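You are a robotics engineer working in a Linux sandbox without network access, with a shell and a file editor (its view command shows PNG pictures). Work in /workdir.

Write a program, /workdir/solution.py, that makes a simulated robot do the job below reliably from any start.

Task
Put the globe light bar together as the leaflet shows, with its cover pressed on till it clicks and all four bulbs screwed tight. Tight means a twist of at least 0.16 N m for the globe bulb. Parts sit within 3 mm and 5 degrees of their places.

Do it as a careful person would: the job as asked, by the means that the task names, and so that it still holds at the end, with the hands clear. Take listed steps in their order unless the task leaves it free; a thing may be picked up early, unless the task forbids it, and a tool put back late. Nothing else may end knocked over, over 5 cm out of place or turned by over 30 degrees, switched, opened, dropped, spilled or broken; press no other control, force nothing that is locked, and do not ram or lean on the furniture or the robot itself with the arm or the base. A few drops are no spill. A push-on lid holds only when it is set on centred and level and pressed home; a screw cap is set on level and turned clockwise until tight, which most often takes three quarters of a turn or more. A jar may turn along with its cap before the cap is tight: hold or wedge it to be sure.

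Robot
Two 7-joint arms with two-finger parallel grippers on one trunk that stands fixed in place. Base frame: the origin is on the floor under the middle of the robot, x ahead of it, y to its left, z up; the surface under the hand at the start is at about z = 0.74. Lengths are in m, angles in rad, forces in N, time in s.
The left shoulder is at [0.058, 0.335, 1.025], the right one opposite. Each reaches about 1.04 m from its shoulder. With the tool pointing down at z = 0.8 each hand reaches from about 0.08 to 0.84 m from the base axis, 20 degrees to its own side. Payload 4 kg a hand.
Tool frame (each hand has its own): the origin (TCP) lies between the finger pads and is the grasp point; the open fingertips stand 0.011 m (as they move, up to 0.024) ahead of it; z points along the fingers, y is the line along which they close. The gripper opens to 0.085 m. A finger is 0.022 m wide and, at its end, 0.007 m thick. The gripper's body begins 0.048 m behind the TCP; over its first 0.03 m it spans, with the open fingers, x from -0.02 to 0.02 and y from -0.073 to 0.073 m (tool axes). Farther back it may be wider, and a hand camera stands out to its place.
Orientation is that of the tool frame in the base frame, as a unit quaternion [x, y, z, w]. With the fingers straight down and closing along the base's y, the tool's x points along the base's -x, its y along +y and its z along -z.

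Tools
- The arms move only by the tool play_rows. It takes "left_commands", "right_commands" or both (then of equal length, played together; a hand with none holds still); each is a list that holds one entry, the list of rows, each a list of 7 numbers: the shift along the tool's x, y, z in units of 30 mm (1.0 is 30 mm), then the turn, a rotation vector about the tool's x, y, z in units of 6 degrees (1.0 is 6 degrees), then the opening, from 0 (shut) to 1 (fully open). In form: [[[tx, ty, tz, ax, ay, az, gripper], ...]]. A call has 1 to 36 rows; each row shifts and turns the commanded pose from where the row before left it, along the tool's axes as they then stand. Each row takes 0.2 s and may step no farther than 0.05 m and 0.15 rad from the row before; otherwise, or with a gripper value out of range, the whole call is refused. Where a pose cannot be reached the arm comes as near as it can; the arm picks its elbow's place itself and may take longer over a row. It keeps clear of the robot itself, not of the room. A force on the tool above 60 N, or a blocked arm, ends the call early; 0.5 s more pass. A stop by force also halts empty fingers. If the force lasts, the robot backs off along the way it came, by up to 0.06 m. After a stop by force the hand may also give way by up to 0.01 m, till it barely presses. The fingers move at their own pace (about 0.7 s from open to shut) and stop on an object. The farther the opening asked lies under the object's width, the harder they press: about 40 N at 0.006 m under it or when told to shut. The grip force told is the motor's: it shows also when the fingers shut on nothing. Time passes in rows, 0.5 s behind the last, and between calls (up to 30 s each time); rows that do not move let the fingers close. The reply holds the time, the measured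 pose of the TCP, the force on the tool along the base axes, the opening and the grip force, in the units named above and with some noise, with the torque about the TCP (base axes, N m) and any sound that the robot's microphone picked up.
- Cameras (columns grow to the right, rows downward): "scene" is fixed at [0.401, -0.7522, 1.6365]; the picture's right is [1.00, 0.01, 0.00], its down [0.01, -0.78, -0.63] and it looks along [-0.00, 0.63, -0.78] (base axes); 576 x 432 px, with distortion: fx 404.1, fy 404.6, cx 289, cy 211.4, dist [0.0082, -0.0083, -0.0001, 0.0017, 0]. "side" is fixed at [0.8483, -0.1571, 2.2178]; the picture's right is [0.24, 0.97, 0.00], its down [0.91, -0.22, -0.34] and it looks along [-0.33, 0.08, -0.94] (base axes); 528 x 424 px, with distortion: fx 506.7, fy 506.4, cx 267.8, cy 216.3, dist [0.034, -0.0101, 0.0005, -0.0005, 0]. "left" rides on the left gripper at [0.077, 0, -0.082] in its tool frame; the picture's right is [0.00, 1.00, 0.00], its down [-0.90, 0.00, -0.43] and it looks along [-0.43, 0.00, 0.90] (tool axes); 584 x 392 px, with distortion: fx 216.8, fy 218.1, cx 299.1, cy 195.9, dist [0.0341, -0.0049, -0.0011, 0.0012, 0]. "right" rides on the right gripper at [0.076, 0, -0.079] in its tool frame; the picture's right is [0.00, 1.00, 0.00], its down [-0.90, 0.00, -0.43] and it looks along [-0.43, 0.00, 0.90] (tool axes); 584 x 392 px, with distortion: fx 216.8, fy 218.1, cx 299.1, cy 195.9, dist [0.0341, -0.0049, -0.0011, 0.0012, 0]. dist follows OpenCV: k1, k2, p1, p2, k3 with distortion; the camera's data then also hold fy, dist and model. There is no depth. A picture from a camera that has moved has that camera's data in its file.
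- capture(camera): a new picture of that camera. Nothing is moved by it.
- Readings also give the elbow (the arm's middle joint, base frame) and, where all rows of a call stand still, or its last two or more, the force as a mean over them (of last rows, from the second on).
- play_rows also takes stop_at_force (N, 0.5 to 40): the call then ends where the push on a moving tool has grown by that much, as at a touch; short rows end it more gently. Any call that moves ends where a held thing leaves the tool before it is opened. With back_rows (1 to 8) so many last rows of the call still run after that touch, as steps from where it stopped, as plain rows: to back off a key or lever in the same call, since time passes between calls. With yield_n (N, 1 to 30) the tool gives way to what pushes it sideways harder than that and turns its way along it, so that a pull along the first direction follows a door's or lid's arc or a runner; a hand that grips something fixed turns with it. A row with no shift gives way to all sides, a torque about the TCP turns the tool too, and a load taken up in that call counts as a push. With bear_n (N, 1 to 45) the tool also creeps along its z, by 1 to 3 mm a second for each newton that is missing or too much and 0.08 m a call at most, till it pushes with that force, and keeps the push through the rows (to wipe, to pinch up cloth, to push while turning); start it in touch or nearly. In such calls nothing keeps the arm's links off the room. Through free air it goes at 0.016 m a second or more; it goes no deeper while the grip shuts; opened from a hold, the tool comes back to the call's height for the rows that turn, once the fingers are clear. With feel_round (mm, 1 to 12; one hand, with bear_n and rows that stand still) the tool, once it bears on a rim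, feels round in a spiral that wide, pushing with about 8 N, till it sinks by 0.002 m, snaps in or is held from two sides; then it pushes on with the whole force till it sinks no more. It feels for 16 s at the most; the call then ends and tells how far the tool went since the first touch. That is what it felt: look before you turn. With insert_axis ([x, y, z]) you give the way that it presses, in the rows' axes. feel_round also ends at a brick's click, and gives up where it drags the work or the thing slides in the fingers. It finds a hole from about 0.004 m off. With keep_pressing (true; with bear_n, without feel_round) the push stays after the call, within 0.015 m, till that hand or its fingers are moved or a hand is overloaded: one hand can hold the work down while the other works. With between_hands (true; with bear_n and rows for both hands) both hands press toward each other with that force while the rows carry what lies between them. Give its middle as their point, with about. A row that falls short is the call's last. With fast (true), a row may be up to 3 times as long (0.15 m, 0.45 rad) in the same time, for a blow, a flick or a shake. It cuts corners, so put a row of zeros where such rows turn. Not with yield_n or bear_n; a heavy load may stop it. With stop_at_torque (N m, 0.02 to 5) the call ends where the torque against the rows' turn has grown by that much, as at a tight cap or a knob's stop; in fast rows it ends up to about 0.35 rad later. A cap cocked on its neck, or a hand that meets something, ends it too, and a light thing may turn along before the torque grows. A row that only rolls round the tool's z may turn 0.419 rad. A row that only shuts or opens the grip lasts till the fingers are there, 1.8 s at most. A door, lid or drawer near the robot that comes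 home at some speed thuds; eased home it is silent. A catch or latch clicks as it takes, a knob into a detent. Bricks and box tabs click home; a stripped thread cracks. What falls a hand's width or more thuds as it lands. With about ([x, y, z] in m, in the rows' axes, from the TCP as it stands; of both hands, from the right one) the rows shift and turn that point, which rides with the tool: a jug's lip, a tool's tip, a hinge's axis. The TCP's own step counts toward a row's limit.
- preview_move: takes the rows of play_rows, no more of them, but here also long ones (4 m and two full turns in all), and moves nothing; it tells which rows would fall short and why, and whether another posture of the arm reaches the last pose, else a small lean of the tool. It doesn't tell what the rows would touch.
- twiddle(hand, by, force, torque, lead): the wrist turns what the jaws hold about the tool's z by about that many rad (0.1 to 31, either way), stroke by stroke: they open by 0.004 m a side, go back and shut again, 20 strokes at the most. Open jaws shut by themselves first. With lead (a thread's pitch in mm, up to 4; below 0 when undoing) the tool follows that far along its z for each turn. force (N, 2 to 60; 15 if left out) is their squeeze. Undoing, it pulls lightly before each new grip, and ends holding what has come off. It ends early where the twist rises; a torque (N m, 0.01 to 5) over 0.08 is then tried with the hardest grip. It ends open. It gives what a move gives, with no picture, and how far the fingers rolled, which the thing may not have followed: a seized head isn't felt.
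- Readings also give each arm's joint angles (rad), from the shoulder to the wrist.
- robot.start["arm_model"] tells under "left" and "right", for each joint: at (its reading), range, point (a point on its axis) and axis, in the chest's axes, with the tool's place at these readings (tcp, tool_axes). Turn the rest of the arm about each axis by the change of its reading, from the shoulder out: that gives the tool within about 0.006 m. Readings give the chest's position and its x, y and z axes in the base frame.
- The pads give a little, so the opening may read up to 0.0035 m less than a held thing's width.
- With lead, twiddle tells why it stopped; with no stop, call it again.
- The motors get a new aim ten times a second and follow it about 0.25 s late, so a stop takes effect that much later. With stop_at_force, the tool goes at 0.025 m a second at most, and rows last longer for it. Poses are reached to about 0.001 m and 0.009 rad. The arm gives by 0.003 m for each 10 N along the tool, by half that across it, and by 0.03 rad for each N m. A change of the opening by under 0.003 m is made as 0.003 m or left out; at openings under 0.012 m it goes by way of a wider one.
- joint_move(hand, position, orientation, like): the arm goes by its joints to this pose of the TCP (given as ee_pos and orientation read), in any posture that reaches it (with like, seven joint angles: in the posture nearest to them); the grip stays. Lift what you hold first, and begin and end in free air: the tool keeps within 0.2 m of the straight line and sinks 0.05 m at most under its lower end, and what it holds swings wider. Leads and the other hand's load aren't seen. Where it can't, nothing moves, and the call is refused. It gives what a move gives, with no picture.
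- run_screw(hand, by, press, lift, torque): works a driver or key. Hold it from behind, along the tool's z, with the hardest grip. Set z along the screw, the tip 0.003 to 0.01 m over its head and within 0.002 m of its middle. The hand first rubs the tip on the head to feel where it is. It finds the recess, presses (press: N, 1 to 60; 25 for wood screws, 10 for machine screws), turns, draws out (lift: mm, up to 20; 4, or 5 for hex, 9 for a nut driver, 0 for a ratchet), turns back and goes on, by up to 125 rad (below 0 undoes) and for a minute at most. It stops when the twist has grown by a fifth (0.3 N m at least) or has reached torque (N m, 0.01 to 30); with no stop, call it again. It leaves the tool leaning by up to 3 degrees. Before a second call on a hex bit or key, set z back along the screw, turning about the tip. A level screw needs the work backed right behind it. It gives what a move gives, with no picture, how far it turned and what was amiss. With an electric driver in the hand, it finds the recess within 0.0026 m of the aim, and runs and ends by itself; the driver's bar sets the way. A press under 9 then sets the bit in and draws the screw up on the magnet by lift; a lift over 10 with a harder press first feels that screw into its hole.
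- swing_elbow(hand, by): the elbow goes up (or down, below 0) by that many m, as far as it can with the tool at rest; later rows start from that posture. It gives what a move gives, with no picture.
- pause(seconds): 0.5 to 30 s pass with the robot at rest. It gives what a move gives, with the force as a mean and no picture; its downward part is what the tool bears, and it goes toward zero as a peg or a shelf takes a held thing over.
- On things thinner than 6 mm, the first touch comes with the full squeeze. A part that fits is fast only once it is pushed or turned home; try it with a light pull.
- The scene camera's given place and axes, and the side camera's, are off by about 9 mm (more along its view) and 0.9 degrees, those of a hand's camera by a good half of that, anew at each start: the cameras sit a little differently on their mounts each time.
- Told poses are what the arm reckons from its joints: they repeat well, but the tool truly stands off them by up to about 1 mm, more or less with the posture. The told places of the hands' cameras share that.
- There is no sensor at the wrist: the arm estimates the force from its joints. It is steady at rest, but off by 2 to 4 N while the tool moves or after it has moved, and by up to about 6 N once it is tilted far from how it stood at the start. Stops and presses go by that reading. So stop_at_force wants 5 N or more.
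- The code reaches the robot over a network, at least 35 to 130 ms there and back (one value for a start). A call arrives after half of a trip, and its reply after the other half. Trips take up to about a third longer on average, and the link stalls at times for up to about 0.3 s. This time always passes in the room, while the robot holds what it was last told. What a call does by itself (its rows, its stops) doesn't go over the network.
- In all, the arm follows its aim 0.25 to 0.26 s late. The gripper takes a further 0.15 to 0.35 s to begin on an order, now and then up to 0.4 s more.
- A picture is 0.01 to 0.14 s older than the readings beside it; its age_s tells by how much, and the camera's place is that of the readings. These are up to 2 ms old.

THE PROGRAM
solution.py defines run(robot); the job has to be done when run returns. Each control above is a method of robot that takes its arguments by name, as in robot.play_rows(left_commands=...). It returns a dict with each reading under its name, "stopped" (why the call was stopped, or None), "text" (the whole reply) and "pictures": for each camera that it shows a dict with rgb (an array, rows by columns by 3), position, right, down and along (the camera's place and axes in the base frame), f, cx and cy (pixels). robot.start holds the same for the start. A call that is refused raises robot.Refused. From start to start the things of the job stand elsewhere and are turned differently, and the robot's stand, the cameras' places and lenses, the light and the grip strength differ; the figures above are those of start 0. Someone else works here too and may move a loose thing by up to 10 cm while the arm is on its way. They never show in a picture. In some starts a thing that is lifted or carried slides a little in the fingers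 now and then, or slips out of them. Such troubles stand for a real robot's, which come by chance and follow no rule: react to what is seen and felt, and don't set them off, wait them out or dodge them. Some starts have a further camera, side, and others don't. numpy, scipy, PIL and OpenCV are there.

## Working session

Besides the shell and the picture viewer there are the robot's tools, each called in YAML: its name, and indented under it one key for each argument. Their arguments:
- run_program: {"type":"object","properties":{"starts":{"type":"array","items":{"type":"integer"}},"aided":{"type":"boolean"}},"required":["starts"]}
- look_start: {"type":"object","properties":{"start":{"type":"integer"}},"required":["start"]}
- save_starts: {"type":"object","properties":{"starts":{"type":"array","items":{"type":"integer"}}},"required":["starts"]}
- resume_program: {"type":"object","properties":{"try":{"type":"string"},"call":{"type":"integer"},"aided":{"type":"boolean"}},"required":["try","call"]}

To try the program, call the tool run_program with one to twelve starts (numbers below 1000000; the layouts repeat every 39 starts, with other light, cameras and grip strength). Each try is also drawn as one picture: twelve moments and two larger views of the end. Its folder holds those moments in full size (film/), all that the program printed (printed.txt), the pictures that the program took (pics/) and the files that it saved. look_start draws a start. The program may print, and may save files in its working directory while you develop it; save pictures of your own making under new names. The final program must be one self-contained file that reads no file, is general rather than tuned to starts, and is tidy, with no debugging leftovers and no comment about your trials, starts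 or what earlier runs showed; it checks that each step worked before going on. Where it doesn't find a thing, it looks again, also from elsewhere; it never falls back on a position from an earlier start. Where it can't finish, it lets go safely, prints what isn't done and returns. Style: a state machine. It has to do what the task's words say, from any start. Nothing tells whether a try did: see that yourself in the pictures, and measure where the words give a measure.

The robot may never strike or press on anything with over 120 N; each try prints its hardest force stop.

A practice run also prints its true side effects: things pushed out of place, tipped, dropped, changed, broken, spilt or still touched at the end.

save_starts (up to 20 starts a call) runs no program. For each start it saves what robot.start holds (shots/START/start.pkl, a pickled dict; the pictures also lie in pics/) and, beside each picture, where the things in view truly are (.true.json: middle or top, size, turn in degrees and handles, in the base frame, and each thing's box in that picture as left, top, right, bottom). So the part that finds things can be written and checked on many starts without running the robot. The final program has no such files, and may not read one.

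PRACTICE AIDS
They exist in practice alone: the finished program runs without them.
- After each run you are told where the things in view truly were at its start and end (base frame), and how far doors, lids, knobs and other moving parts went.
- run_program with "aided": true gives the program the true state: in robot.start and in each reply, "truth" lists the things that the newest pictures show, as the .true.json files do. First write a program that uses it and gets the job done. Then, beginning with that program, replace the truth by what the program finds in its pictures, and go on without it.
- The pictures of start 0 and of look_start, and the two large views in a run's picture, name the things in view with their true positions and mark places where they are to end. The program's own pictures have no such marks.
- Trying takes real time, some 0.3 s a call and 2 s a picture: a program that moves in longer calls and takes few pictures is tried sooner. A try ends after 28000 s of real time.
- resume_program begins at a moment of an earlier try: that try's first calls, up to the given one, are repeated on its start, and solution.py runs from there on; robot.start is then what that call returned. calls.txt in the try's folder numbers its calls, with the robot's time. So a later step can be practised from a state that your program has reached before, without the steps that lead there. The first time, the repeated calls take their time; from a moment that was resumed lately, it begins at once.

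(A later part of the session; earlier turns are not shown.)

```bash
cd /workdir && wc -l src/*.py && cat src/00_head.py src/10_view.py
```

```text
  252 src/00_head.py
   94 src/10_view.py
  249 src/20_fit.py
  171 src/30_find.py
  121 src/40_table.py
  153 src/50_arm.py
  226 src/60_plan.py
  497 src/70_job.py
 1763 total
"""Assemble the globe light bar: lampholders, cover, sleeves, bulbs.

The hand cameras are calibrated on the bar's own channel. Every part is found
by fitting an edge model to the pictures, looked at again before it is gripped,
measured in the fingers, and set into its place under a force stop.
Poses are 4 x 4 matrices in the base frame; lengths are in m, angles in rad.
"""
import functools
import itertools
from dataclasses import dataclass

import cv2
import numpy as np
from scipy.optimize import least_squares
from scipy.spatial.transform import Rotation

# ---------------------------------------------------------------- dimensions

TABLE = 0.74
BAR_TOP = 0.020
COVER_HEIGHT = 0.021
HOLDER_HEIGHT = 0.044
FOOT_HEIGHT = 0.016
SLEEVE_HEIGHT = 0.026
GLOBE = 0.025            # radius
BULB_TIP = 0.052         # from the middle of the globe
BULB_DROOP = 0.366       # a lying bulb's base points down by this angle
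THREAD_DEPTH = 0.008
SLOTS = (-0.1425, -0.0475, 0.0475, 0.1425)      # along the bar's x
RACKS = ((-0.325, 0.080), (0.325, 0.080))       # the bar's y points to the back
EXTENT = {"holder": 0.05, "sleeve": 0.035, "bulb": 0.055, "cover": 0.19,
          "bar": 0.22, "rack": 0.09, "leaflet": 0.39}
FULL_GAP = 0.085


@dataclass(frozen=True)
class Kind:
    count: int
    width: float        # between the pads
    grip: float         # height above its origin at which the pads' middle holds it
    behind: float       # how far the TCP stays behind that point
    seat: float         # height of its origin above the table, once it is in place
    entry: float        # how far above that it can first touch
    turns: int          # in how many turns about its axis it fits


KINDS = {               # in the leaflet's order
    "holder": Kind(count=4, width=0.027, grip=0.034, behind=0.011, seat=0.004, entry=0.016, turns=4),
    "cover": Kind(count=1, width=0.056, grip=0.016, behind=0.010, seat=0.002, entry=0.027, turns=2),
    "sleeve": Kind(count=4, width=0.036, grip=0.019, behind=0.013, seat=0.023, entry=0.025, turns=24),
    "bulb": Kind(count=4, width=0.050, grip=0.0, behind=0.007, seat=0.0885, entry=0.012, turns=24)}

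X_AXIS, Y_AXIS, UP = np.eye(3)


# ------------------------------------------------------------------ geometry

def unit(v):
    return v / (np.linalg.norm(v, axis=-1, keepdims=True) + 1e-12)


def wrap(angle, period=2 * np.pi):
    return (angle + period / 2) % period - period / 2


def turn(vector):
    return Rotation.from_rotvec(vector).as_matrix()


def turn_between(a, b):
    """The smallest rotation that takes the direction a to b."""
    axis = np.cross(a, b)
    return turn(unit(axis) * np.arctan2(np.linalg.norm(axis), a @ b))


def angle_of(rotation):
    return np.arccos(np.clip((np.trace(rotation[:3, :3]) - 1) / 2, -1, 1))


def pose(point=(0, 0, 0), rotation=None):
    matrix = np.eye(4)
    matrix[:3, 3] = point
    if rotation is not None:
        matrix[:3, :3] = rotation
    return matrix


def flat_pose(x, y, z, yaw):
    return pose((x, y, z), turn(UP * yaw))


def twist(values):
    """The pose for a shift and a rotation vector, given as six numbers."""
    return pose(values[:3], turn(values[3:6]))


def yaw_of(frame):
    return np.arctan2(frame[1, 0], frame[0, 0])


def tilt_of(frame):
    return np.arccos(np.clip(frame[2, 2], -1, 1))


def inverse(frame):
    return pose(-frame[:3, 3] @ frame[:3, :3], frame[:3, :3].T)


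def shifted(frame, offset):
    return pose(frame[:3, 3] + offset, frame[:3, :3])


def raised(frame, height):
    return shifted(frame, UP * height)


def apply(frame, points):
    return np.asarray(points) @ frame[:3, :3].T + frame[:3, 3]


def local(frame, points):
    return (np.asarray(points) - frame[:3, 3]) @ frame[:3, :3]


def apart(a, b):
    return np.linalg.norm(a[:3, 3] - b[:3, 3])


def box_distance(points, low, high):
    q = np.maximum(np.array(low) - points, points - np.array(high))
    return np.linalg.norm(np.maximum(q, 0), axis=-1) + np.minimum(q.max(-1), 0)


def rod_distance(points, radius, low, high):
    radial = np.hypot(points[..., 0], points[..., 1]) - radius
    axial = np.maximum(low - points[..., 2], points[..., 2] - high)
    outside = np.hypot(np.maximum(radial, 0), np.maximum(axial, 0))
    return outside + np.minimum(np.maximum(radial, axial), 0)


def solid_distance(kind, p):
    """Signed distance from points, in a thing's own frame, to its body."""
    if kind == "holder":
        return np.minimum(box_distance(p, (-0.016, -0.016, 0), (0.016, 0.016, FOOT_HEIGHT)),
                          rod_distance(p, 0.0135, 0, HOLDER_HEIGHT))
    if kind == "sleeve":
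        return rod_distance(p, 0.018, 0, SLEEVE_HEIGHT)
    if kind == "bulb":
        neck = 0.0085 + 0.45 * np.clip(p[..., 2] + 0.033, 0, 0.014)
        return np.minimum.reduce([np.linalg.norm(p, axis=-1) - GLOBE,
                                  rod_distance(p, neck, -0.033, -0.019),
                                  rod_distance(p, 0.007, -BULB_TIP, 0)])
    if kind == "cover":
        return box_distance(p, (-0.186, -0.028, 0), (0.186, 0.028, COVER_HEIGHT))
    if kind == "bar":
        p = np.concatenate([np.abs(p[..., :2]), p[..., 2:]], -1)
        pockets = box_distance(np.abs(p - (0.095, 0, 0)), (0.0308, -1, 0.004), (0.0642, 0.0167, 1))
        return np.minimum.reduce([
            np.maximum(box_distance(p, (-1, -1, 0), (0.19, 0.0236, BAR_TOP)), -pockets),
            box_distance(p, (0.187, -1, 0), (0.192, 0.028, 0.029)),
            box_distance(p, (-1, -1, 0), (0.215, 0.013, 0.006))])
    if kind == "rack":
        return np.minimum(box_distance(p, (-0.07, -0.02, 0), (0.07, 0.02, 0.023)),
                          box_distance(p, (-0.084, -0.029, 0), (0.084, 0.029, 0.004)))
    before_sheet = p[..., 2] * 0.47 - p[..., 1] * 0.883
    return np.maximum(box_distance(p, (-0.21, 0, 0), (0.21, 0.193, 0.265)), before_sheet)


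@dataclass(eq=False)
class Thing:
    """Its origin is under its middle; for a bulb in its globe, for the leaflet at its front."""
    kind: str
    frame: np.ndarray
    seen_from: float = np.inf       # distance of the best look at it
    slot: int = None                # where it is mounted
    tight: bool = False
    failures: int = 0

    @property
    def point(self):
        return self.frame[:3, 3]

    @property
    def middle(self):
        return apply(self.frame, UP * {"holder": 0.022, "bulb": 0.0}.get(self.kind, 0.013))

    def distance(self, points):
        return solid_distance(self.kind, local(self.frame, points))


def clearance(points, things):
    """For each point, the distance to the nearest of the things."""
    nearest = np.full(np.shape(points)[:-1], 1.0)
    for thing in things:
        near = np.linalg.norm(points - thing.point, axis=-1) < EXTENT[thing.kind] + 0.04
        nearest[near] = np.minimum(nearest[near], thing.distance(points[near]))
    return nearest


def tip_ahead(gap):
    """How far the fingertips stand ahead of the TCP at this opening."""
    return 0.011 + np.sqrt(0.05715 ** 2 - (gap / 2 - 0.0056) ** 2) - 0.04365


def hand_boxes(gap):
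    """The hand as boxes (low corner, high corner) in the tool frame, fingers first."""
    half, tip = gap / 2, tip_ahead(gap)
    boxes = []
    for width, inner, outer, back, front in (
            (0.011, half, half + 0.007, tip - 0.016, tip),
            (0.011, half, half + 0.012, tip - 0.038, tip - 0.016),
            (0.0195, half - 0.002, half + 0.027, tip - 0.062, tip - 0.038),
            (0.0195, 0.0, 0.052 + half / 2, -0.1, min(tip - 0.058, -0.044))):
        boxes.append(((-width, inner, back), (width, outer, front)))
        boxes.append(((-width, -outer, back), (width, -inner, front)))
    return boxes + [((-0.038, -0.038, -0.15), (0.038, 0.038, -0.075)),
                    ((0.035, -0.02, -0.128), (0.102, 0.02, -0.07)),
                    ((-0.062, -0.025, -0.13), (-0.035, 0.025, -0.08)),
                    ((0.035, -0.048, -0.18), (0.08, 0.048, -0.138)),
                    ((-0.046, -0.046, -0.37), (0.046, 0.046, -0.14))]


def corners(low, high):
    return np.array(list(itertools.product(*zip(low, high))))


def skin(low, high, spacing):
    """Points all over the faces of a box."""
    ticks = [np.linspace(a, b, int(np.ceil((b - a) / spacing)) + 1) for a, b in zip(low, high)]
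    points = np.array(list(itertools.product(*ticks)))
    return points[((points == low) | (points == high)).any(1)]


@functools.lru_cache(maxsize=None)
def hand_skin(gap):
    """Points on the hand, and the room that each wants beyond what the fingertips need."""
    spacings = (0.008,) * 2 + (0.012,) * 2 + (0.02,) * 2 + (0.03,) * 2 + (0.04,) * 5
    parts = [skin(*box, spacing) for box, spacing in zip(hand_boxes(gap), spacings)]
    margins = [np.full(len(part), 0.25 * (spacing - 0.008)) for part, spacing in zip(parts, spacings)]
    return np.vstack(parts), np.concatenate(margins)


@functools.lru_cache(maxsize=None)
def part_skin(kind):
    """Points on a part, in its own frame."""
    half = (0.186, 0.028) if kind == "cover" else (0.028, 0.028)
    points = np.mgrid[-half[0]:half[0]:2j * half[0] / 0.004 + 1j,
                      -half[1]:half[1]:15j, -0.052:0.046:0.004].reshape(3, -1).T
    points = points[np.abs(solid_distance(kind, points) + 0.001) < 0.002]
    return points[::max(1, len(points) // 300) | 1]


# ------------------------------------------------------------------ pictures

MAT_COLOUR = np.array([62.0, 86.0, 62.0])


def ramp(values, low, high):
    return np.clip((values - low) / (high - low), 0, 1)


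def blur(image, sigma):
    return cv2.GaussianBlur(image, (0, 0), sigma)


def read(image, pixels, interpolation=cv2.INTER_LINEAR):
    """The image's values at an array of (column, row) places; zero outside it."""
    count = np.size(pixels) // 2
    places = np.zeros((count // 512 + 1, 512, 2), np.float32)
    places.reshape(-1, 2)[:count] = np.reshape(pixels, (-1, 2))
    values = cv2.remap(image, places, None, interpolation).reshape(-1, *image.shape[2:])
    return values[:count].reshape(np.shape(pixels)[:-1] + image.shape[2:])


def colour_gains(image):
    """The factors that give the mat, the greenest wide area, its own colour."""
    pixels = blur(image, 1.5)[::4, ::4].reshape(-1, 3)
    pixels = pixels[(pixels.min(1) > 14) & (pixels.max(1) < 245)]
    if len(pixels) < 100:
        return np.ones(3, np.float32)
    green = np.log(pixels + 4) @ [-0.5, 1, -0.5]
    mat = np.median(pixels[green > np.percentile(green, 93) - 0.12], 0)
    return (MAT_COLOUR / mat).astype(np.float32)


class View:
    """One picture with its camera, and maps of what its colours stand for."""

    def __init__(self, picture, mount=None, tool=None, gap=FULL_GAP):
        axes = np.column_stack([picture["right"], picture["down"], picture["along"]])
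        self.told = pose(picture["position"], Rotation.from_matrix(axes).as_matrix())
        self.tool, self.gap = tool, gap
        self.lens = np.array([[picture["f"], 0, picture["cx"]],
                              [0, picture.get("fy", picture["f"]), picture["cy"]], [0, 0, 1]])
        self.dist = np.array(picture.get("dist", np.zeros(5)), float)
        raw = picture["rgb"].astype(np.float32)
        gains = colour_gains(raw)
        self.image = raw * gains
        red, green, blue = np.log(blur(self.image, 0.7) + 10).transpose(2, 0, 1)
        self.mat = ramp(np.minimum(green - red, green - blue), 0.08, 0.18)
        self.warm = ramp((red + green) / 2 - blue, 0.22, 0.45) * (1 - self.mat)
        self.pale = self.image.min(2) / min(170, 245 * gains.min())
        self.white = ramp(self.pale, 0.4, 0.8) * (1 - self.warm) * (1 - self.mat)
        self.remount(np.eye(4) if mount is None else mount)

    def remount(self, mount):
        """Set how far the camera truly sits from its told place, and mask the own hand."""
        self.frame = self.told @ mount
        self.eye = self.frame[:3, 3]
        self.clear = np.zeros(self.mat.shape, np.float32)
        self.clear[3:-3, 3:-3] = 1
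        if self.tool is not None:
            for low, high in hand_boxes(self.gap)[:9]:
                outline = self.project(apply(self.tool, corners(low, high)))
                hull = cv2.convexHull(np.round(outline).astype(np.int32))
                cv2.fillConvexPoly(self.clear, hull, 0)
            self.clear = cv2.erode(self.clear, np.ones((3, 3), np.uint8))

    def project(self, points, frame=None):
        q = local(self.frame if frame is None else frame, points)
        depth = np.maximum(q[..., 2], 1e-3)
        x, y = np.clip(q[..., 0] / depth, -9, 9), np.clip(q[..., 1] / depth, -9, 9)
        k1, k2, p1, p2, k3 = self.dist
        r2 = np.minimum(x * x + y * y, 4.0)
        radial = 1 + r2 * (k1 + r2 * (k2 + r2 * k3))
        u = x * radial + 2 * p1 * x * y + p2 * (r2 + 2 * x * x)
        v = y * radial + 2 * p2 * x * y + p1 * (r2 + 2 * y * y)
        return np.stack([u, v], -1) * np.diag(self.lens)[:2] + self.lens[:2, 2]

    def value(self, image, points):
        return read(image, self.project(points))

    def shows(self, points, things=()):
        """Which points are in the picture, and hidden neither by the hand nor by these things."""
        shown = self.value(self.clear, points) > 0.99
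        steps = 0.0015 * 1.45 ** np.arange(15)
        rays = points[shown][:, None] + steps[:, None] * unit(self.eye - points[shown])[:, None]
        rays[np.linalg.norm(self.eye - points[shown], axis=-1)[:, None] < steps] = self.eye
        shown[shown] = clearance(rays, things).min(-1, initial=1) > -0.0004
        return shown

    def scale(self, point):
        """Metres per pixel at a point."""
        return np.linalg.norm(point - self.eye) / self.lens[0, 0]
```

```bash
cd /workdir && cat src/70_job.py
```

```text
# ------------------------------------------------------------------- the job

TIGHT = 0.30            # N m, well above the 0.16 asked for
NUDGES = 0.0009 * np.array([(0, 0), (1, 0), (-1, 0), (0, 0), (0, 1), (0, -1),
                            (2, 0), (-2, 0), (1, 1), (-1, -1), (1, -1), (-1, 1)])


class Job:
    """The state machine. Each state is a method that returns the next state.

    locate -> survey -> choose -> reach -> grip -> carry -> insert -> check -> choose ...
    After the cover comes press, after a bulb tighten. A part that is in the way, or out
    of one arm's reach, goes by put_down. A missing part leads to search, a move that was
    stopped to recover. It ends in finish.
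    """

    def __init__(self, robot):
        self.robot = robot
        self.arms = [Arm(robot, "right"), Arm(robot, "left")]
        self.table = None
        self.plan = None
        self.holding = False
        self.clicked = False
        self.searches = 0
        self.mishaps = 0

    def run(self):
        state = self.locate
        for _ in range(700):
            try:
                state = state()
            except (Hindered, self.robot.Refused) as trouble:
                print(f"{state.__name__}: {trouble}")
                state = self.recover
            if state is None:
                return
        self.finish()

    # Moving and looking, for all states.

    def use(self, arm):
        """Make an arm the working one, with the other one out of its way."""
        for other in self.arms:
            if other is not arm:
                self.park(other)
        self.arm = arm

    def park(self, arm):
        if apart(arm.tool, arm.home) > 0.02:
            arm.move(*route(self.table, arm, arm.tool, arm.home))

    def travel(self, goal):
        load = self.plan if self.holding else None
        self.arm.move(*route(self.table, self.arm, self.arm.tool, goal, load))

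    def view_of(self, point, distance, facing=None):
        """Point the working hand at a point and take a picture; None where it cannot."""
        facing = facing_of(self.arm.tool) if facing is None else facing
        facings = facing + 0.3 * np.array([0, 1, -1, 2, -2, 3, -3])
        tool = viewpoint(self.table, self.arm, point, distance, facings)
        if tool is None:
            return None
        self.travel(tool)
        return self.arm.look()

    def nearest_arm(self, point):
        arms = [arm for arm in self.arms if arm.mount is not None]
        return min(arms, key=lambda arm: np.linalg.norm(arm.shoulder - point))

    def look_at_load(self):
        """Take a picture, and measure how the part sits in the fingers."""
        arm, plan = self.arm, self.plan
        part, view = plan.part, arm.look()
        frame = arm.tool @ inverse(plan.grasp)
        pivot = arm.tool @ pose(UP * KINDS[part.kind].behind)
        spin = {"holder": 0.03, "cover": 0.004, "sleeve": 0.0, "bulb": 0.03}[part.kind]
        firm = fit(part.kind, frame, [view], (0.001, 0.0007, 0.0004, 0.004, 0.008, spin), pivot=pivot)
        slid = fit(part.kind, frame, [view], (0.003, 0.0007, 0.003, 0.01, 0.09, 2 * spin), pivot=pivot)
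        found = slid if slid.quality > firm.quality + 0.05 else firm
        if found.quality > 0.3:
            plan.grasp = inverse(found.frame) @ arm.tool
        part.frame = arm.tool @ inverse(plan.grasp)
        return view

    def seat_in(self, view, kind, slot):
        """The frame that a part is to take, as this picture shows its place."""
        table = self.table
        if kind in ("holder", "cover"):
            found = fit("bar", table.bar.frame, [view], (0.0012, 0.0012, 0.0005, 0, 0, 0.003),
                        table.things(table.bar))
            change = found.frame @ inverse(table.bar.frame)
        else:
            holder = next(part for part in table.mounted("holder") if part.slot == slot)
            found = fit("socket", holder.frame, [view], (0.0012, 0.0012, 0.0002, 0, 0, 0),
                        [self.plan.part])
            change = pose(found.frame[:3, 3] - table.seat("holder", slot)[:3, 3])
        return (change if found.quality > 0.35 else np.eye(4)) @ table.seat(kind, slot)

    def placing(self, goal):
        """The tool pose that brings the held part to a goal with the least turn."""
        plan, kind = self.plan, self.plan.part.kind
        frame = self.arm.tool @ inverse(plan.grasp)
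        rotation = turn_between(frame[:3, 2], goal[:3, 2]) @ frame[:3, :3]
        if kind in ("holder", "cover") and plan.slot is not None:
            error = yaw_of(goal) - yaw_of(rotation)
            rotation = turn(UP * wrap(error, 2 * np.pi / KINDS[kind].turns)) @ rotation
        return pose(goal[:3, 3], rotation) @ plan.grasp

    def let_go(self):
        self.arm.set_gap(KINDS[self.plan.part.kind].width + NARROW + 0.001)
        self.plan.part.frame = self.arm.tool @ inverse(self.plan.grasp)
        self.holding = False
        self.arm.move(pulled_in(self.arm, raised(self.arm.tool, HOVER)), step=0.025)

    # The states.

    def locate(self):
        """Find the bar and the leaflet, if need be with the hands drawn back."""
        pictures = self.robot.start["pictures"]
        for rise in (0.05, 0.05, None):
            arms = {arm.side: arm for arm in self.arms}
            views = [View(picture, tool=arms[name].tool if name in arms else None)
                     for name, picture in pictures.items()]
            bar, score = find_bar(views, (0.5, 0), 0.6, np.arange(0, 2 * np.pi, 0.04))
            if score > 0.4:
                leaflet, _ = find_leaflet(views, bar)
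                leaflet = fit("leaflet", leaflet, views, (0.015, 0.008, 0, 0, 0, 0.03)).frame
                self.table = Table(bar, leaflet)
                for view in views:
                    self.table.map_mat(view)
                return self.survey
            if rise:
                for arm in self.arms:
                    arm.move(shifted(arm.tool, (-0.04, 0.06 * arm.sign, rise)))
                pictures = {name: self.robot.capture(camera=name)["pictures"][name] for name in pictures}
        return self.finish

    def survey(self):
        """Calibrate each hand's camera on the bar, and look over its half of the table."""
        table, seen = self.table, []
        for arm in self.arms:
            side = np.sign(local(table.axes, arm.shoulder)[0])
            point = apply(table.axes, (0.08 * side, 0, BAR_TOP))
            if np.linalg.norm(point - arm.shoulder) > 0.85:
                continue
            self.use(arm)
            toward = np.arctan2(*(point - arm.shoulder)[1::-1]) - 0.2 * arm.sign
            rolls = np.sign(arm.roll(arm.tool)) * np.array([2.4, 1.4, 0.2, -0.9, -2.2])
            views = [self.view_of(point, distance, toward + roll)
                     for roll, distance in zip(rolls, (0.2, 0.11, 0.2, 0.11, 0.15))]
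            views = [view for view in views if view is not None]
            result = calibrate(views, table.bar.frame)
            if result is None:
                continue
            arm.mount, table.bar.frame = result
            for view in views:
                view.remount(arm.mount)
            for u, v, facing in ((0.3, 0.12, side), (0.3, -0.05, 2 * side)):
                view = self.view_of(apply(table.axes, (u * side, v, 0)), 0.26,
                                    yaw_of(table.axes) + np.pi / 2 + facing * -np.pi / 2)
                views += [view] if view else []
            seen += views
        if not seen:
            return self.retry(self.survey)
        leaflet = fit("leaflet", table.leaflet.frame, seen, (0.008, 0.008, 0, 0, 0, 0.02))
        table.leaflet.frame = leaflet.frame
        table.find_cover(seen, table.bar.point, 0.4)
        for view in seen:
            table.scan(view)
        return self.choose

    def retry(self, state):
        self.mishaps += 1
        return state if self.mishaps < 25 else self.finish

    def next_kind(self):
        return next((kind for kind in KINDS if self.table.open_slots(kind)), None)

    def choose(self):
        """Pick the next thing to do, in the leaflet's order."""
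        table, kind = self.table, self.next_kind()
        if table.mounted("cover") and not self.clicked:
            return self.press
        if any(not bulb.tight for bulb in table.mounted("bulb")):
            return self.tighten
        if kind is None:
            return self.finish
        arms = [arm for arm in self.arms if arm.mount is not None]
        for table.slack in (0.0, 0.003):
            for plan in itertools.chain.from_iterable(self.options(kind, arms)):
                self.use(plan.arm)
                if self.feasible(plan):
                    self.plan = plan
                    return self.reach
        return self.search

    def options(self, kind, arms):
        """Lists of plans, the most useful first."""
        table = self.table
        for part in table.loose() if kind in ("holder", "cover") else ():
            if part.kind in ("sleeve", "bulb") and part.failures < 6 and in_the_way(table, arms, part):
                yield relay_plans(table, arms, part)
        pairs = sorted(itertools.product(table.loose(kind), arms), key=lambda pair: (
            np.linalg.norm(pair[0].point - pair[1].shoulder) + 0.2 * pair[0].failures
            + 0.15 * (pair[1] is not self.arm) + 3 * min(table.bar.distance(pair[0].point), 0.08)))
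        pairs = [(part, arm) for part, arm in pairs if part.failures < 6]
        for part, arm in pairs:
            yield mounting_plans(table, arm, part)
        for part in {part: None for part, _ in pairs if kind != "cover"}:
            yield relay_plans(table, arms, part)
        for part, arm in pairs:
            others = [other for other in table.loose() if other is not part and other.kind != "cover"]
            for plan in mounting_plans(table, arm, part, others)[:1]:
                for other in others:
                    if any(crowding(table, tool, kind, [other])[0] == np.inf for tool in (plan.pick, plan.place)):
                        yield relay_plans(table, arms, other)

    def feasible(self, plan):
        arm = plan.arm
        above_pick, above_place = raised(plan.pick, HOVER), raised(plan.place, HOVER)
        try:
            stops = [*route(self.table, arm, arm.tool, above_pick), plan.pick, above_pick,
                     *route(self.table, arm, above_pick, above_place, plan), plan.place]
        except Hindered:
            return False
        return arm.can_follow(arm.path(stops))

    def search(self):
        """Look over the table again, from other places each time."""
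        table, kind = self.table, self.next_kind()
        self.searches += 1
        if self.searches > 8:
            return self.finish
        spots = [apply(table.axes, (u, v, 0)) for u in (-0.48, -0.24, 0, 0.24, 0.48) for v in (-0.1, 0.16)]
        last = self.arm.tool[:3, 3] * (1, 1, 0) + UP * TABLE
        views, before = [], table.loose(kind)
        for spot in [last] + sorted(spots, key=lambda spot: np.linalg.norm(spot - last)):
            self.use(self.nearest_arm(spot))
            view = self.view_of(spot, 0.2, 1.9 * self.searches)
            if view is None:
                continue
            views.append(view)
            table.scan(view)
            if kind == "cover":
                table.find_cover(views, table.bar.point, 0.5)
            if any(part not in before for part in table.loose(kind)):
                break
        return self.choose

    def reach(self):
        """Go above the part and look again, since it may have been moved."""
        arm, plan, table = self.arm, self.plan, self.table
        part = plan.part
        arm.opening = KINDS[part.kind].width + WIDE
        for height in (HOVER, 0.04):
            planned = plan.pick
            self.travel(raised(planned, height)) if height == HOVER else arm.move(raised(planned, height))
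            if not self.sees(part, arm.look()):
                part.failures += 1
                return self.look_round
            shift = inverse(planned) @ plan.pick
            cost, arm.opening = crowding(table, plan.pick, part.kind, table.things(part))
            if np.linalg.norm(shift[:3, 3]) > 0.012 or angle_of(shift) > 0.2 or cost == np.inf:
                part.failures += 0.3
                arm.move(raised(planned, HOVER))
                return self.choose
        return self.grip

    def sees(self, part, view):
        """Find the part in a close picture, keeping the planned grasp as it was in the room."""
        before = part.frame
        if part.kind == "cover":
            self.table.scan(view)
            found = fit("cover", before, [view], (0.002, 0.002, 0, 0, 0, 0.01), self.table.things(part))
            part.frame = found.frame
            return found.quality > 0.45
        kind = part.kind
        part.seen_from = np.inf
        if part not in self.table.scan(view) or part.kind != kind:
            return False
        rotation = turn_between(before[:3, 2], part.frame[:3, 2]) @ before[:3, :3]
        if kind == "holder":
            rotation = turn(UP * wrap(yaw_of(part.frame) - yaw_of(rotation), np.pi / 2)) @ rotation
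        part.frame = pose(part.point, rotation)
        return True

    def look_round(self):
        """The part is not where it was: look at that spot from higher up."""
        table, part = self.table, self.plan.part
        if part in table.parts:
            table.parts.remove(part)
        self.arm.move(pulled_in(self.arm, raised(self.arm.tool, 0.04)))
        self.arm.opening = FULL_GAP
        spot, views = part.point * (1, 1, 0) + UP * TABLE, []
        for swing in (0, 1.5):
            facing = facing_of(self.arm.tool) - swing * np.sign(self.arm.roll(self.arm.tool))
            view = self.view_of(spot, 0.2, facing)
            if view is not None:
                views.append(view)
                table.scan(view)
        if part.kind == "cover" and views:
            table.find_cover(views, spot, 0.2)
        return self.retry(self.choose)

    def grip(self):
        arm, plan = self.arm, self.plan
        kind = plan.part.kind
        arm.move(raised(plan.pick, 0.034))
        if not arm.lower(arm.tool[2, 3] - plan.pick[2, 3]):
            before, opening = arm.tool, arm.opening
            arm.set_gap(KINDS[kind].width - 0.009)
            if arm.holds(kind):
                grasp = inverse(plan.part.frame) @ before
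                middle = local(grasp, UP * KINDS[kind].grip)
                plan.grasp = grasp @ pose(Y_AXIS * middle[1])
                self.holding = True
                return self.carry
            arm.set_gap(opening)
        plan.part.failures += 1
        arm.move(raised(plan.pick, HOVER))
        return self.look_round

    def carry(self):
        arm, plan = self.arm, self.plan
        arm.move(pulled_in(arm, raised(arm.tool, 0.06)), step=0.02)
        if not arm.holds(plan.part.kind):
            raise Hindered("the part has left the fingers")
        self.look_at_load()
        self.travel(raised(plan.place, HOVER))
        return self.put_down if plan.slot is None else self.insert

    def insert(self):
        """Measure part and seat in one picture, lower the part, and feel whether it went in."""
        arm, plan, table = self.arm, self.plan, self.table
        name = plan.part.kind
        kind = KINDS[name]
        ends = np.array([(-0.14, 0, 0), (0.14, 0, 0)]) * (name == "cover") - UP * BULB_TIP * (name == "bulb")
        seat = table.seat(name, plan.slot)
        for attempt, nudge in enumerate(NUDGES):
            if attempt % 3 == 0:
                peek = raised(self.placing(seat), HOVER)
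                arm.move(pulled_in(arm, shifted(peek, -0.065 * table.axes[:3, 1] * (name == "cover"))))
                if not arm.holds(name):
                    raise Hindered("the part has left the fingers")
                seat = self.seat_in(self.look_at_load(), name, plan.slot)
                tool = self.placing(seat)
                if arm.strain(tool) == np.inf or table.hand_room([tool], arm.gap + NARROW, table.things(plan.part)) < -0.001:
                    break
                arm.move(raised(tool, kind.entry + 0.02))
            across = np.cross(tool[:3, 1], UP)
            aim = shifted(tool, nudge[0] * unit(across) + nudge[1] * unit(np.cross(UP, across)))
            arm.settle_at(raised(aim, kind.entry + 0.004), local(plan.grasp, ends))
            arm.lower(kind.entry + 0.009, force=12.0 if name == "cover" else 8.0, step=0.003)
            if not arm.holds(name):
                raise Hindered("the part has left the fingers")
            if arm.tool[2, 3] - tool[2, 3] < 0.0045:
                self.clicked |= "snap" in arm.reply["text"]
                self.let_go()
                return self.check
            arm.move(raised(aim, kind.entry + 0.012), step=0.01)
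        plan.part.failures += 1
        return self.take_back

    def check(self):
        """See that the part sits where it belongs."""
        plan, view = self.plan, self.arm.look()
        part = plan.part
        seat = pose(self.table.seat(part.kind, plan.slot)[:3, 3], self.table.bar.frame[:3, :3])
        found = fit(part.kind, seat, [view], (0.001, 0.001, 0.002, 0.005, 0.005, 0.005))
        if found.quality < 0.3 or abs(found.frame[2, 3] - seat[2, 3]) > 0.006:
            part.failures += 1
            return self.look_round
        part.slot, part.frame = plan.slot, seat
        self.table.scan(view)
        self.searches = 0
        return self.choose

    def take_back(self):
        """Find a free spot for a part that would not go in, to take it anew."""
        arm, plan, table = self.arm, self.plan, self.table
        arm.move(pulled_in(arm, raised(arm.tool, 0.04)))
        things, kind = table.things(plan.part), plan.part.kind
        for spot in free_spots(table, plan.part, arm):
            goals = turned_copies(pose(spot), 24)
            if kind == "bulb":
                away = unit(plan.grasp[:3, 2] * (1, 1, 0))
                lying = turn_between(away * np.cos(BULB_DROOP) - UP * np.sin(BULB_DROOP), -UP)
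                goals = turned_copies(pose(spot + UP * GLOBE, lying), 24)
            for goal in goals[np.argsort(arm.strain(goals @ plan.grasp, HOVER))[:8]]:
                tool = goal @ plan.grasp
                if (arm.strain(tool, HOVER) + crowding(table, tool, kind, things)[0] < np.inf
                        and clearance(apply(goal, part_skin(kind)), things).min() > 0.01):
                    plan.goal, plan.slot = goal, None
                    self.travel(raised(plan.place, HOVER))
                    return self.put_down
        return self.finish

    def put_down(self):
        arm, plan = self.arm, self.plan
        self.look_at_load()
        arm.move(raised(self.placing(plan.goal), 0.012), step=0.02)
        arm.lower(0.016, force=6.0, step=0.002)
        self.let_go()
        plan.part.seen_from = np.inf
        plan.part.failures += 0.7
        self.table.scan(arm.look())
        return self.choose

    def press(self):
        """Press the middle of the cover with the shut fingers till it clicks."""
        table = self.table
        point = apply(table.bar.frame, UP * (KINDS["cover"].seat + COVER_HEIGHT))
        self.use(self.nearest_arm(point))
        arm = self.arm
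        tool = viewpoint(table, arm, point, 0.08, yaw_of(table.axes) + np.array([np.pi, 0]))
        if tool is None:
            return self.finish
        arm.opening = 0.0
        self.travel(tool)
        touch = tool @ pose(UP * (0.08 - tip_ahead(0.0)))
        arm.move(raised(touch, 0.008))
        arm.lower(0.014, step=0.002)
        for force in (20, 32, 45):
            self.clicked |= "snap" in arm.reply["text"]
            if not self.clicked:
                arm.play(arm.rows([arm.tool] * 6), bear_n=force)
        self.clicked |= "snap" in arm.reply["text"]
        arm.play(arm.rows(arm.path([tool])))
        self.clicked = True
        return self.choose

    def tighten(self):
        """Take a bulb that stands in its holder from above, and screw it tight."""
        table = self.table
        bulb = next(bulb for bulb in table.mounted("bulb") if not bulb.tight)
        grip = bulb.point + UP * KINDS["bulb"].behind
        tools = np.array([aimed(grip, -UP, facing) for facing in SPINS])
        arm = min((arm for arm in self.arms if arm.mount is not None),
                  key=lambda arm: arm.strain(tools).min() + 2 * (arm is not self.arm))
        self.use(arm)
        tool = tools[np.argmin(arm.strain(tools) + 0.1 * np.abs(arm.roll(tools) - arm.roll(arm.tool)))]
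        arm.opening = KINDS["bulb"].width + 0.018
        self.travel(pulled_in(arm, raised(tool, 0.05)))
        found = fit("bulb", bulb.frame, [arm.look()], (0.0012, 0.0012, 0.0005, 0, 0, 0))
        if found.quality > 0.4:
            tool = shifted(tool, (found.frame[:3, 3] - bulb.point) * (1, 1, 0))
        arm.settle_at(tool, np.zeros((1, 3)))
        rolled = 0.0
        for _ in range(3):
            reply = arm.note(self.robot.twiddle(hand=arm.side, by=22 - min(rolled, 18), force=15,
                                                torque=TIGHT, lead=2.8))
            rolled += abs(reply["fingers rolled"])
            if "torque asked" in (reply["stopped"] or ""):
                break
        arm.opening = arm.gap
        arm.move(pulled_in(arm, raised(arm.tool, 0.055)))
        found = fit("bulb", raised(bulb.frame, -THREAD_DEPTH / 2), [arm.look()], (0.0006, 0.0006, 0.004, 0, 0, 0))
        bulb.tight, bulb.frame = True, raised(bulb.frame, -THREAD_DEPTH)
        return self.choose

    def recover(self):
        """After a move that went wrong: get clear, and find out where the part is."""
        arm = self.arm
        if self.holding and arm.holds(self.plan.part.kind):
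            self.plan.part.failures += 1
            return self.retry(self.take_back)
        arm.play(arm.rows(arm.path([pulled_in(arm, raised(arm.tool, max(0.0, TABLE + 0.15 - arm.tool[2, 3])))])))
        if self.holding:
            self.holding = False
            self.plan.part.frame = arm.tool @ inverse(self.plan.grasp)
            return self.retry(self.look_round)
        if self.plan is not None:
            self.plan.part.failures += 1
        return self.retry(self.choose if self.table and self.table.parts else self.locate)

    def finish(self):
        """Leave the hands clear, and say what is not done."""
        if self.table is None:
            print("Not done: the light bar was not found.")
            return None
        for arm in self.arms:
            try:
                if self.holding and arm is self.arm:
                    arm.lower(0.25)
                    self.let_go()
                self.park(arm)
            except (Hindered, self.robot.Refused) as trouble:
                print(f"finish: {trouble}")
        missing = [f"{len(self.table.open_slots(kind))} {kind}(s) not mounted"
                   for kind in KINDS if self.table.open_slots(kind)]
        print("Not done: " + "; ".join(missing) if missing else "Done.")
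        return None


def run(robot):
    Job(robot).run()
```

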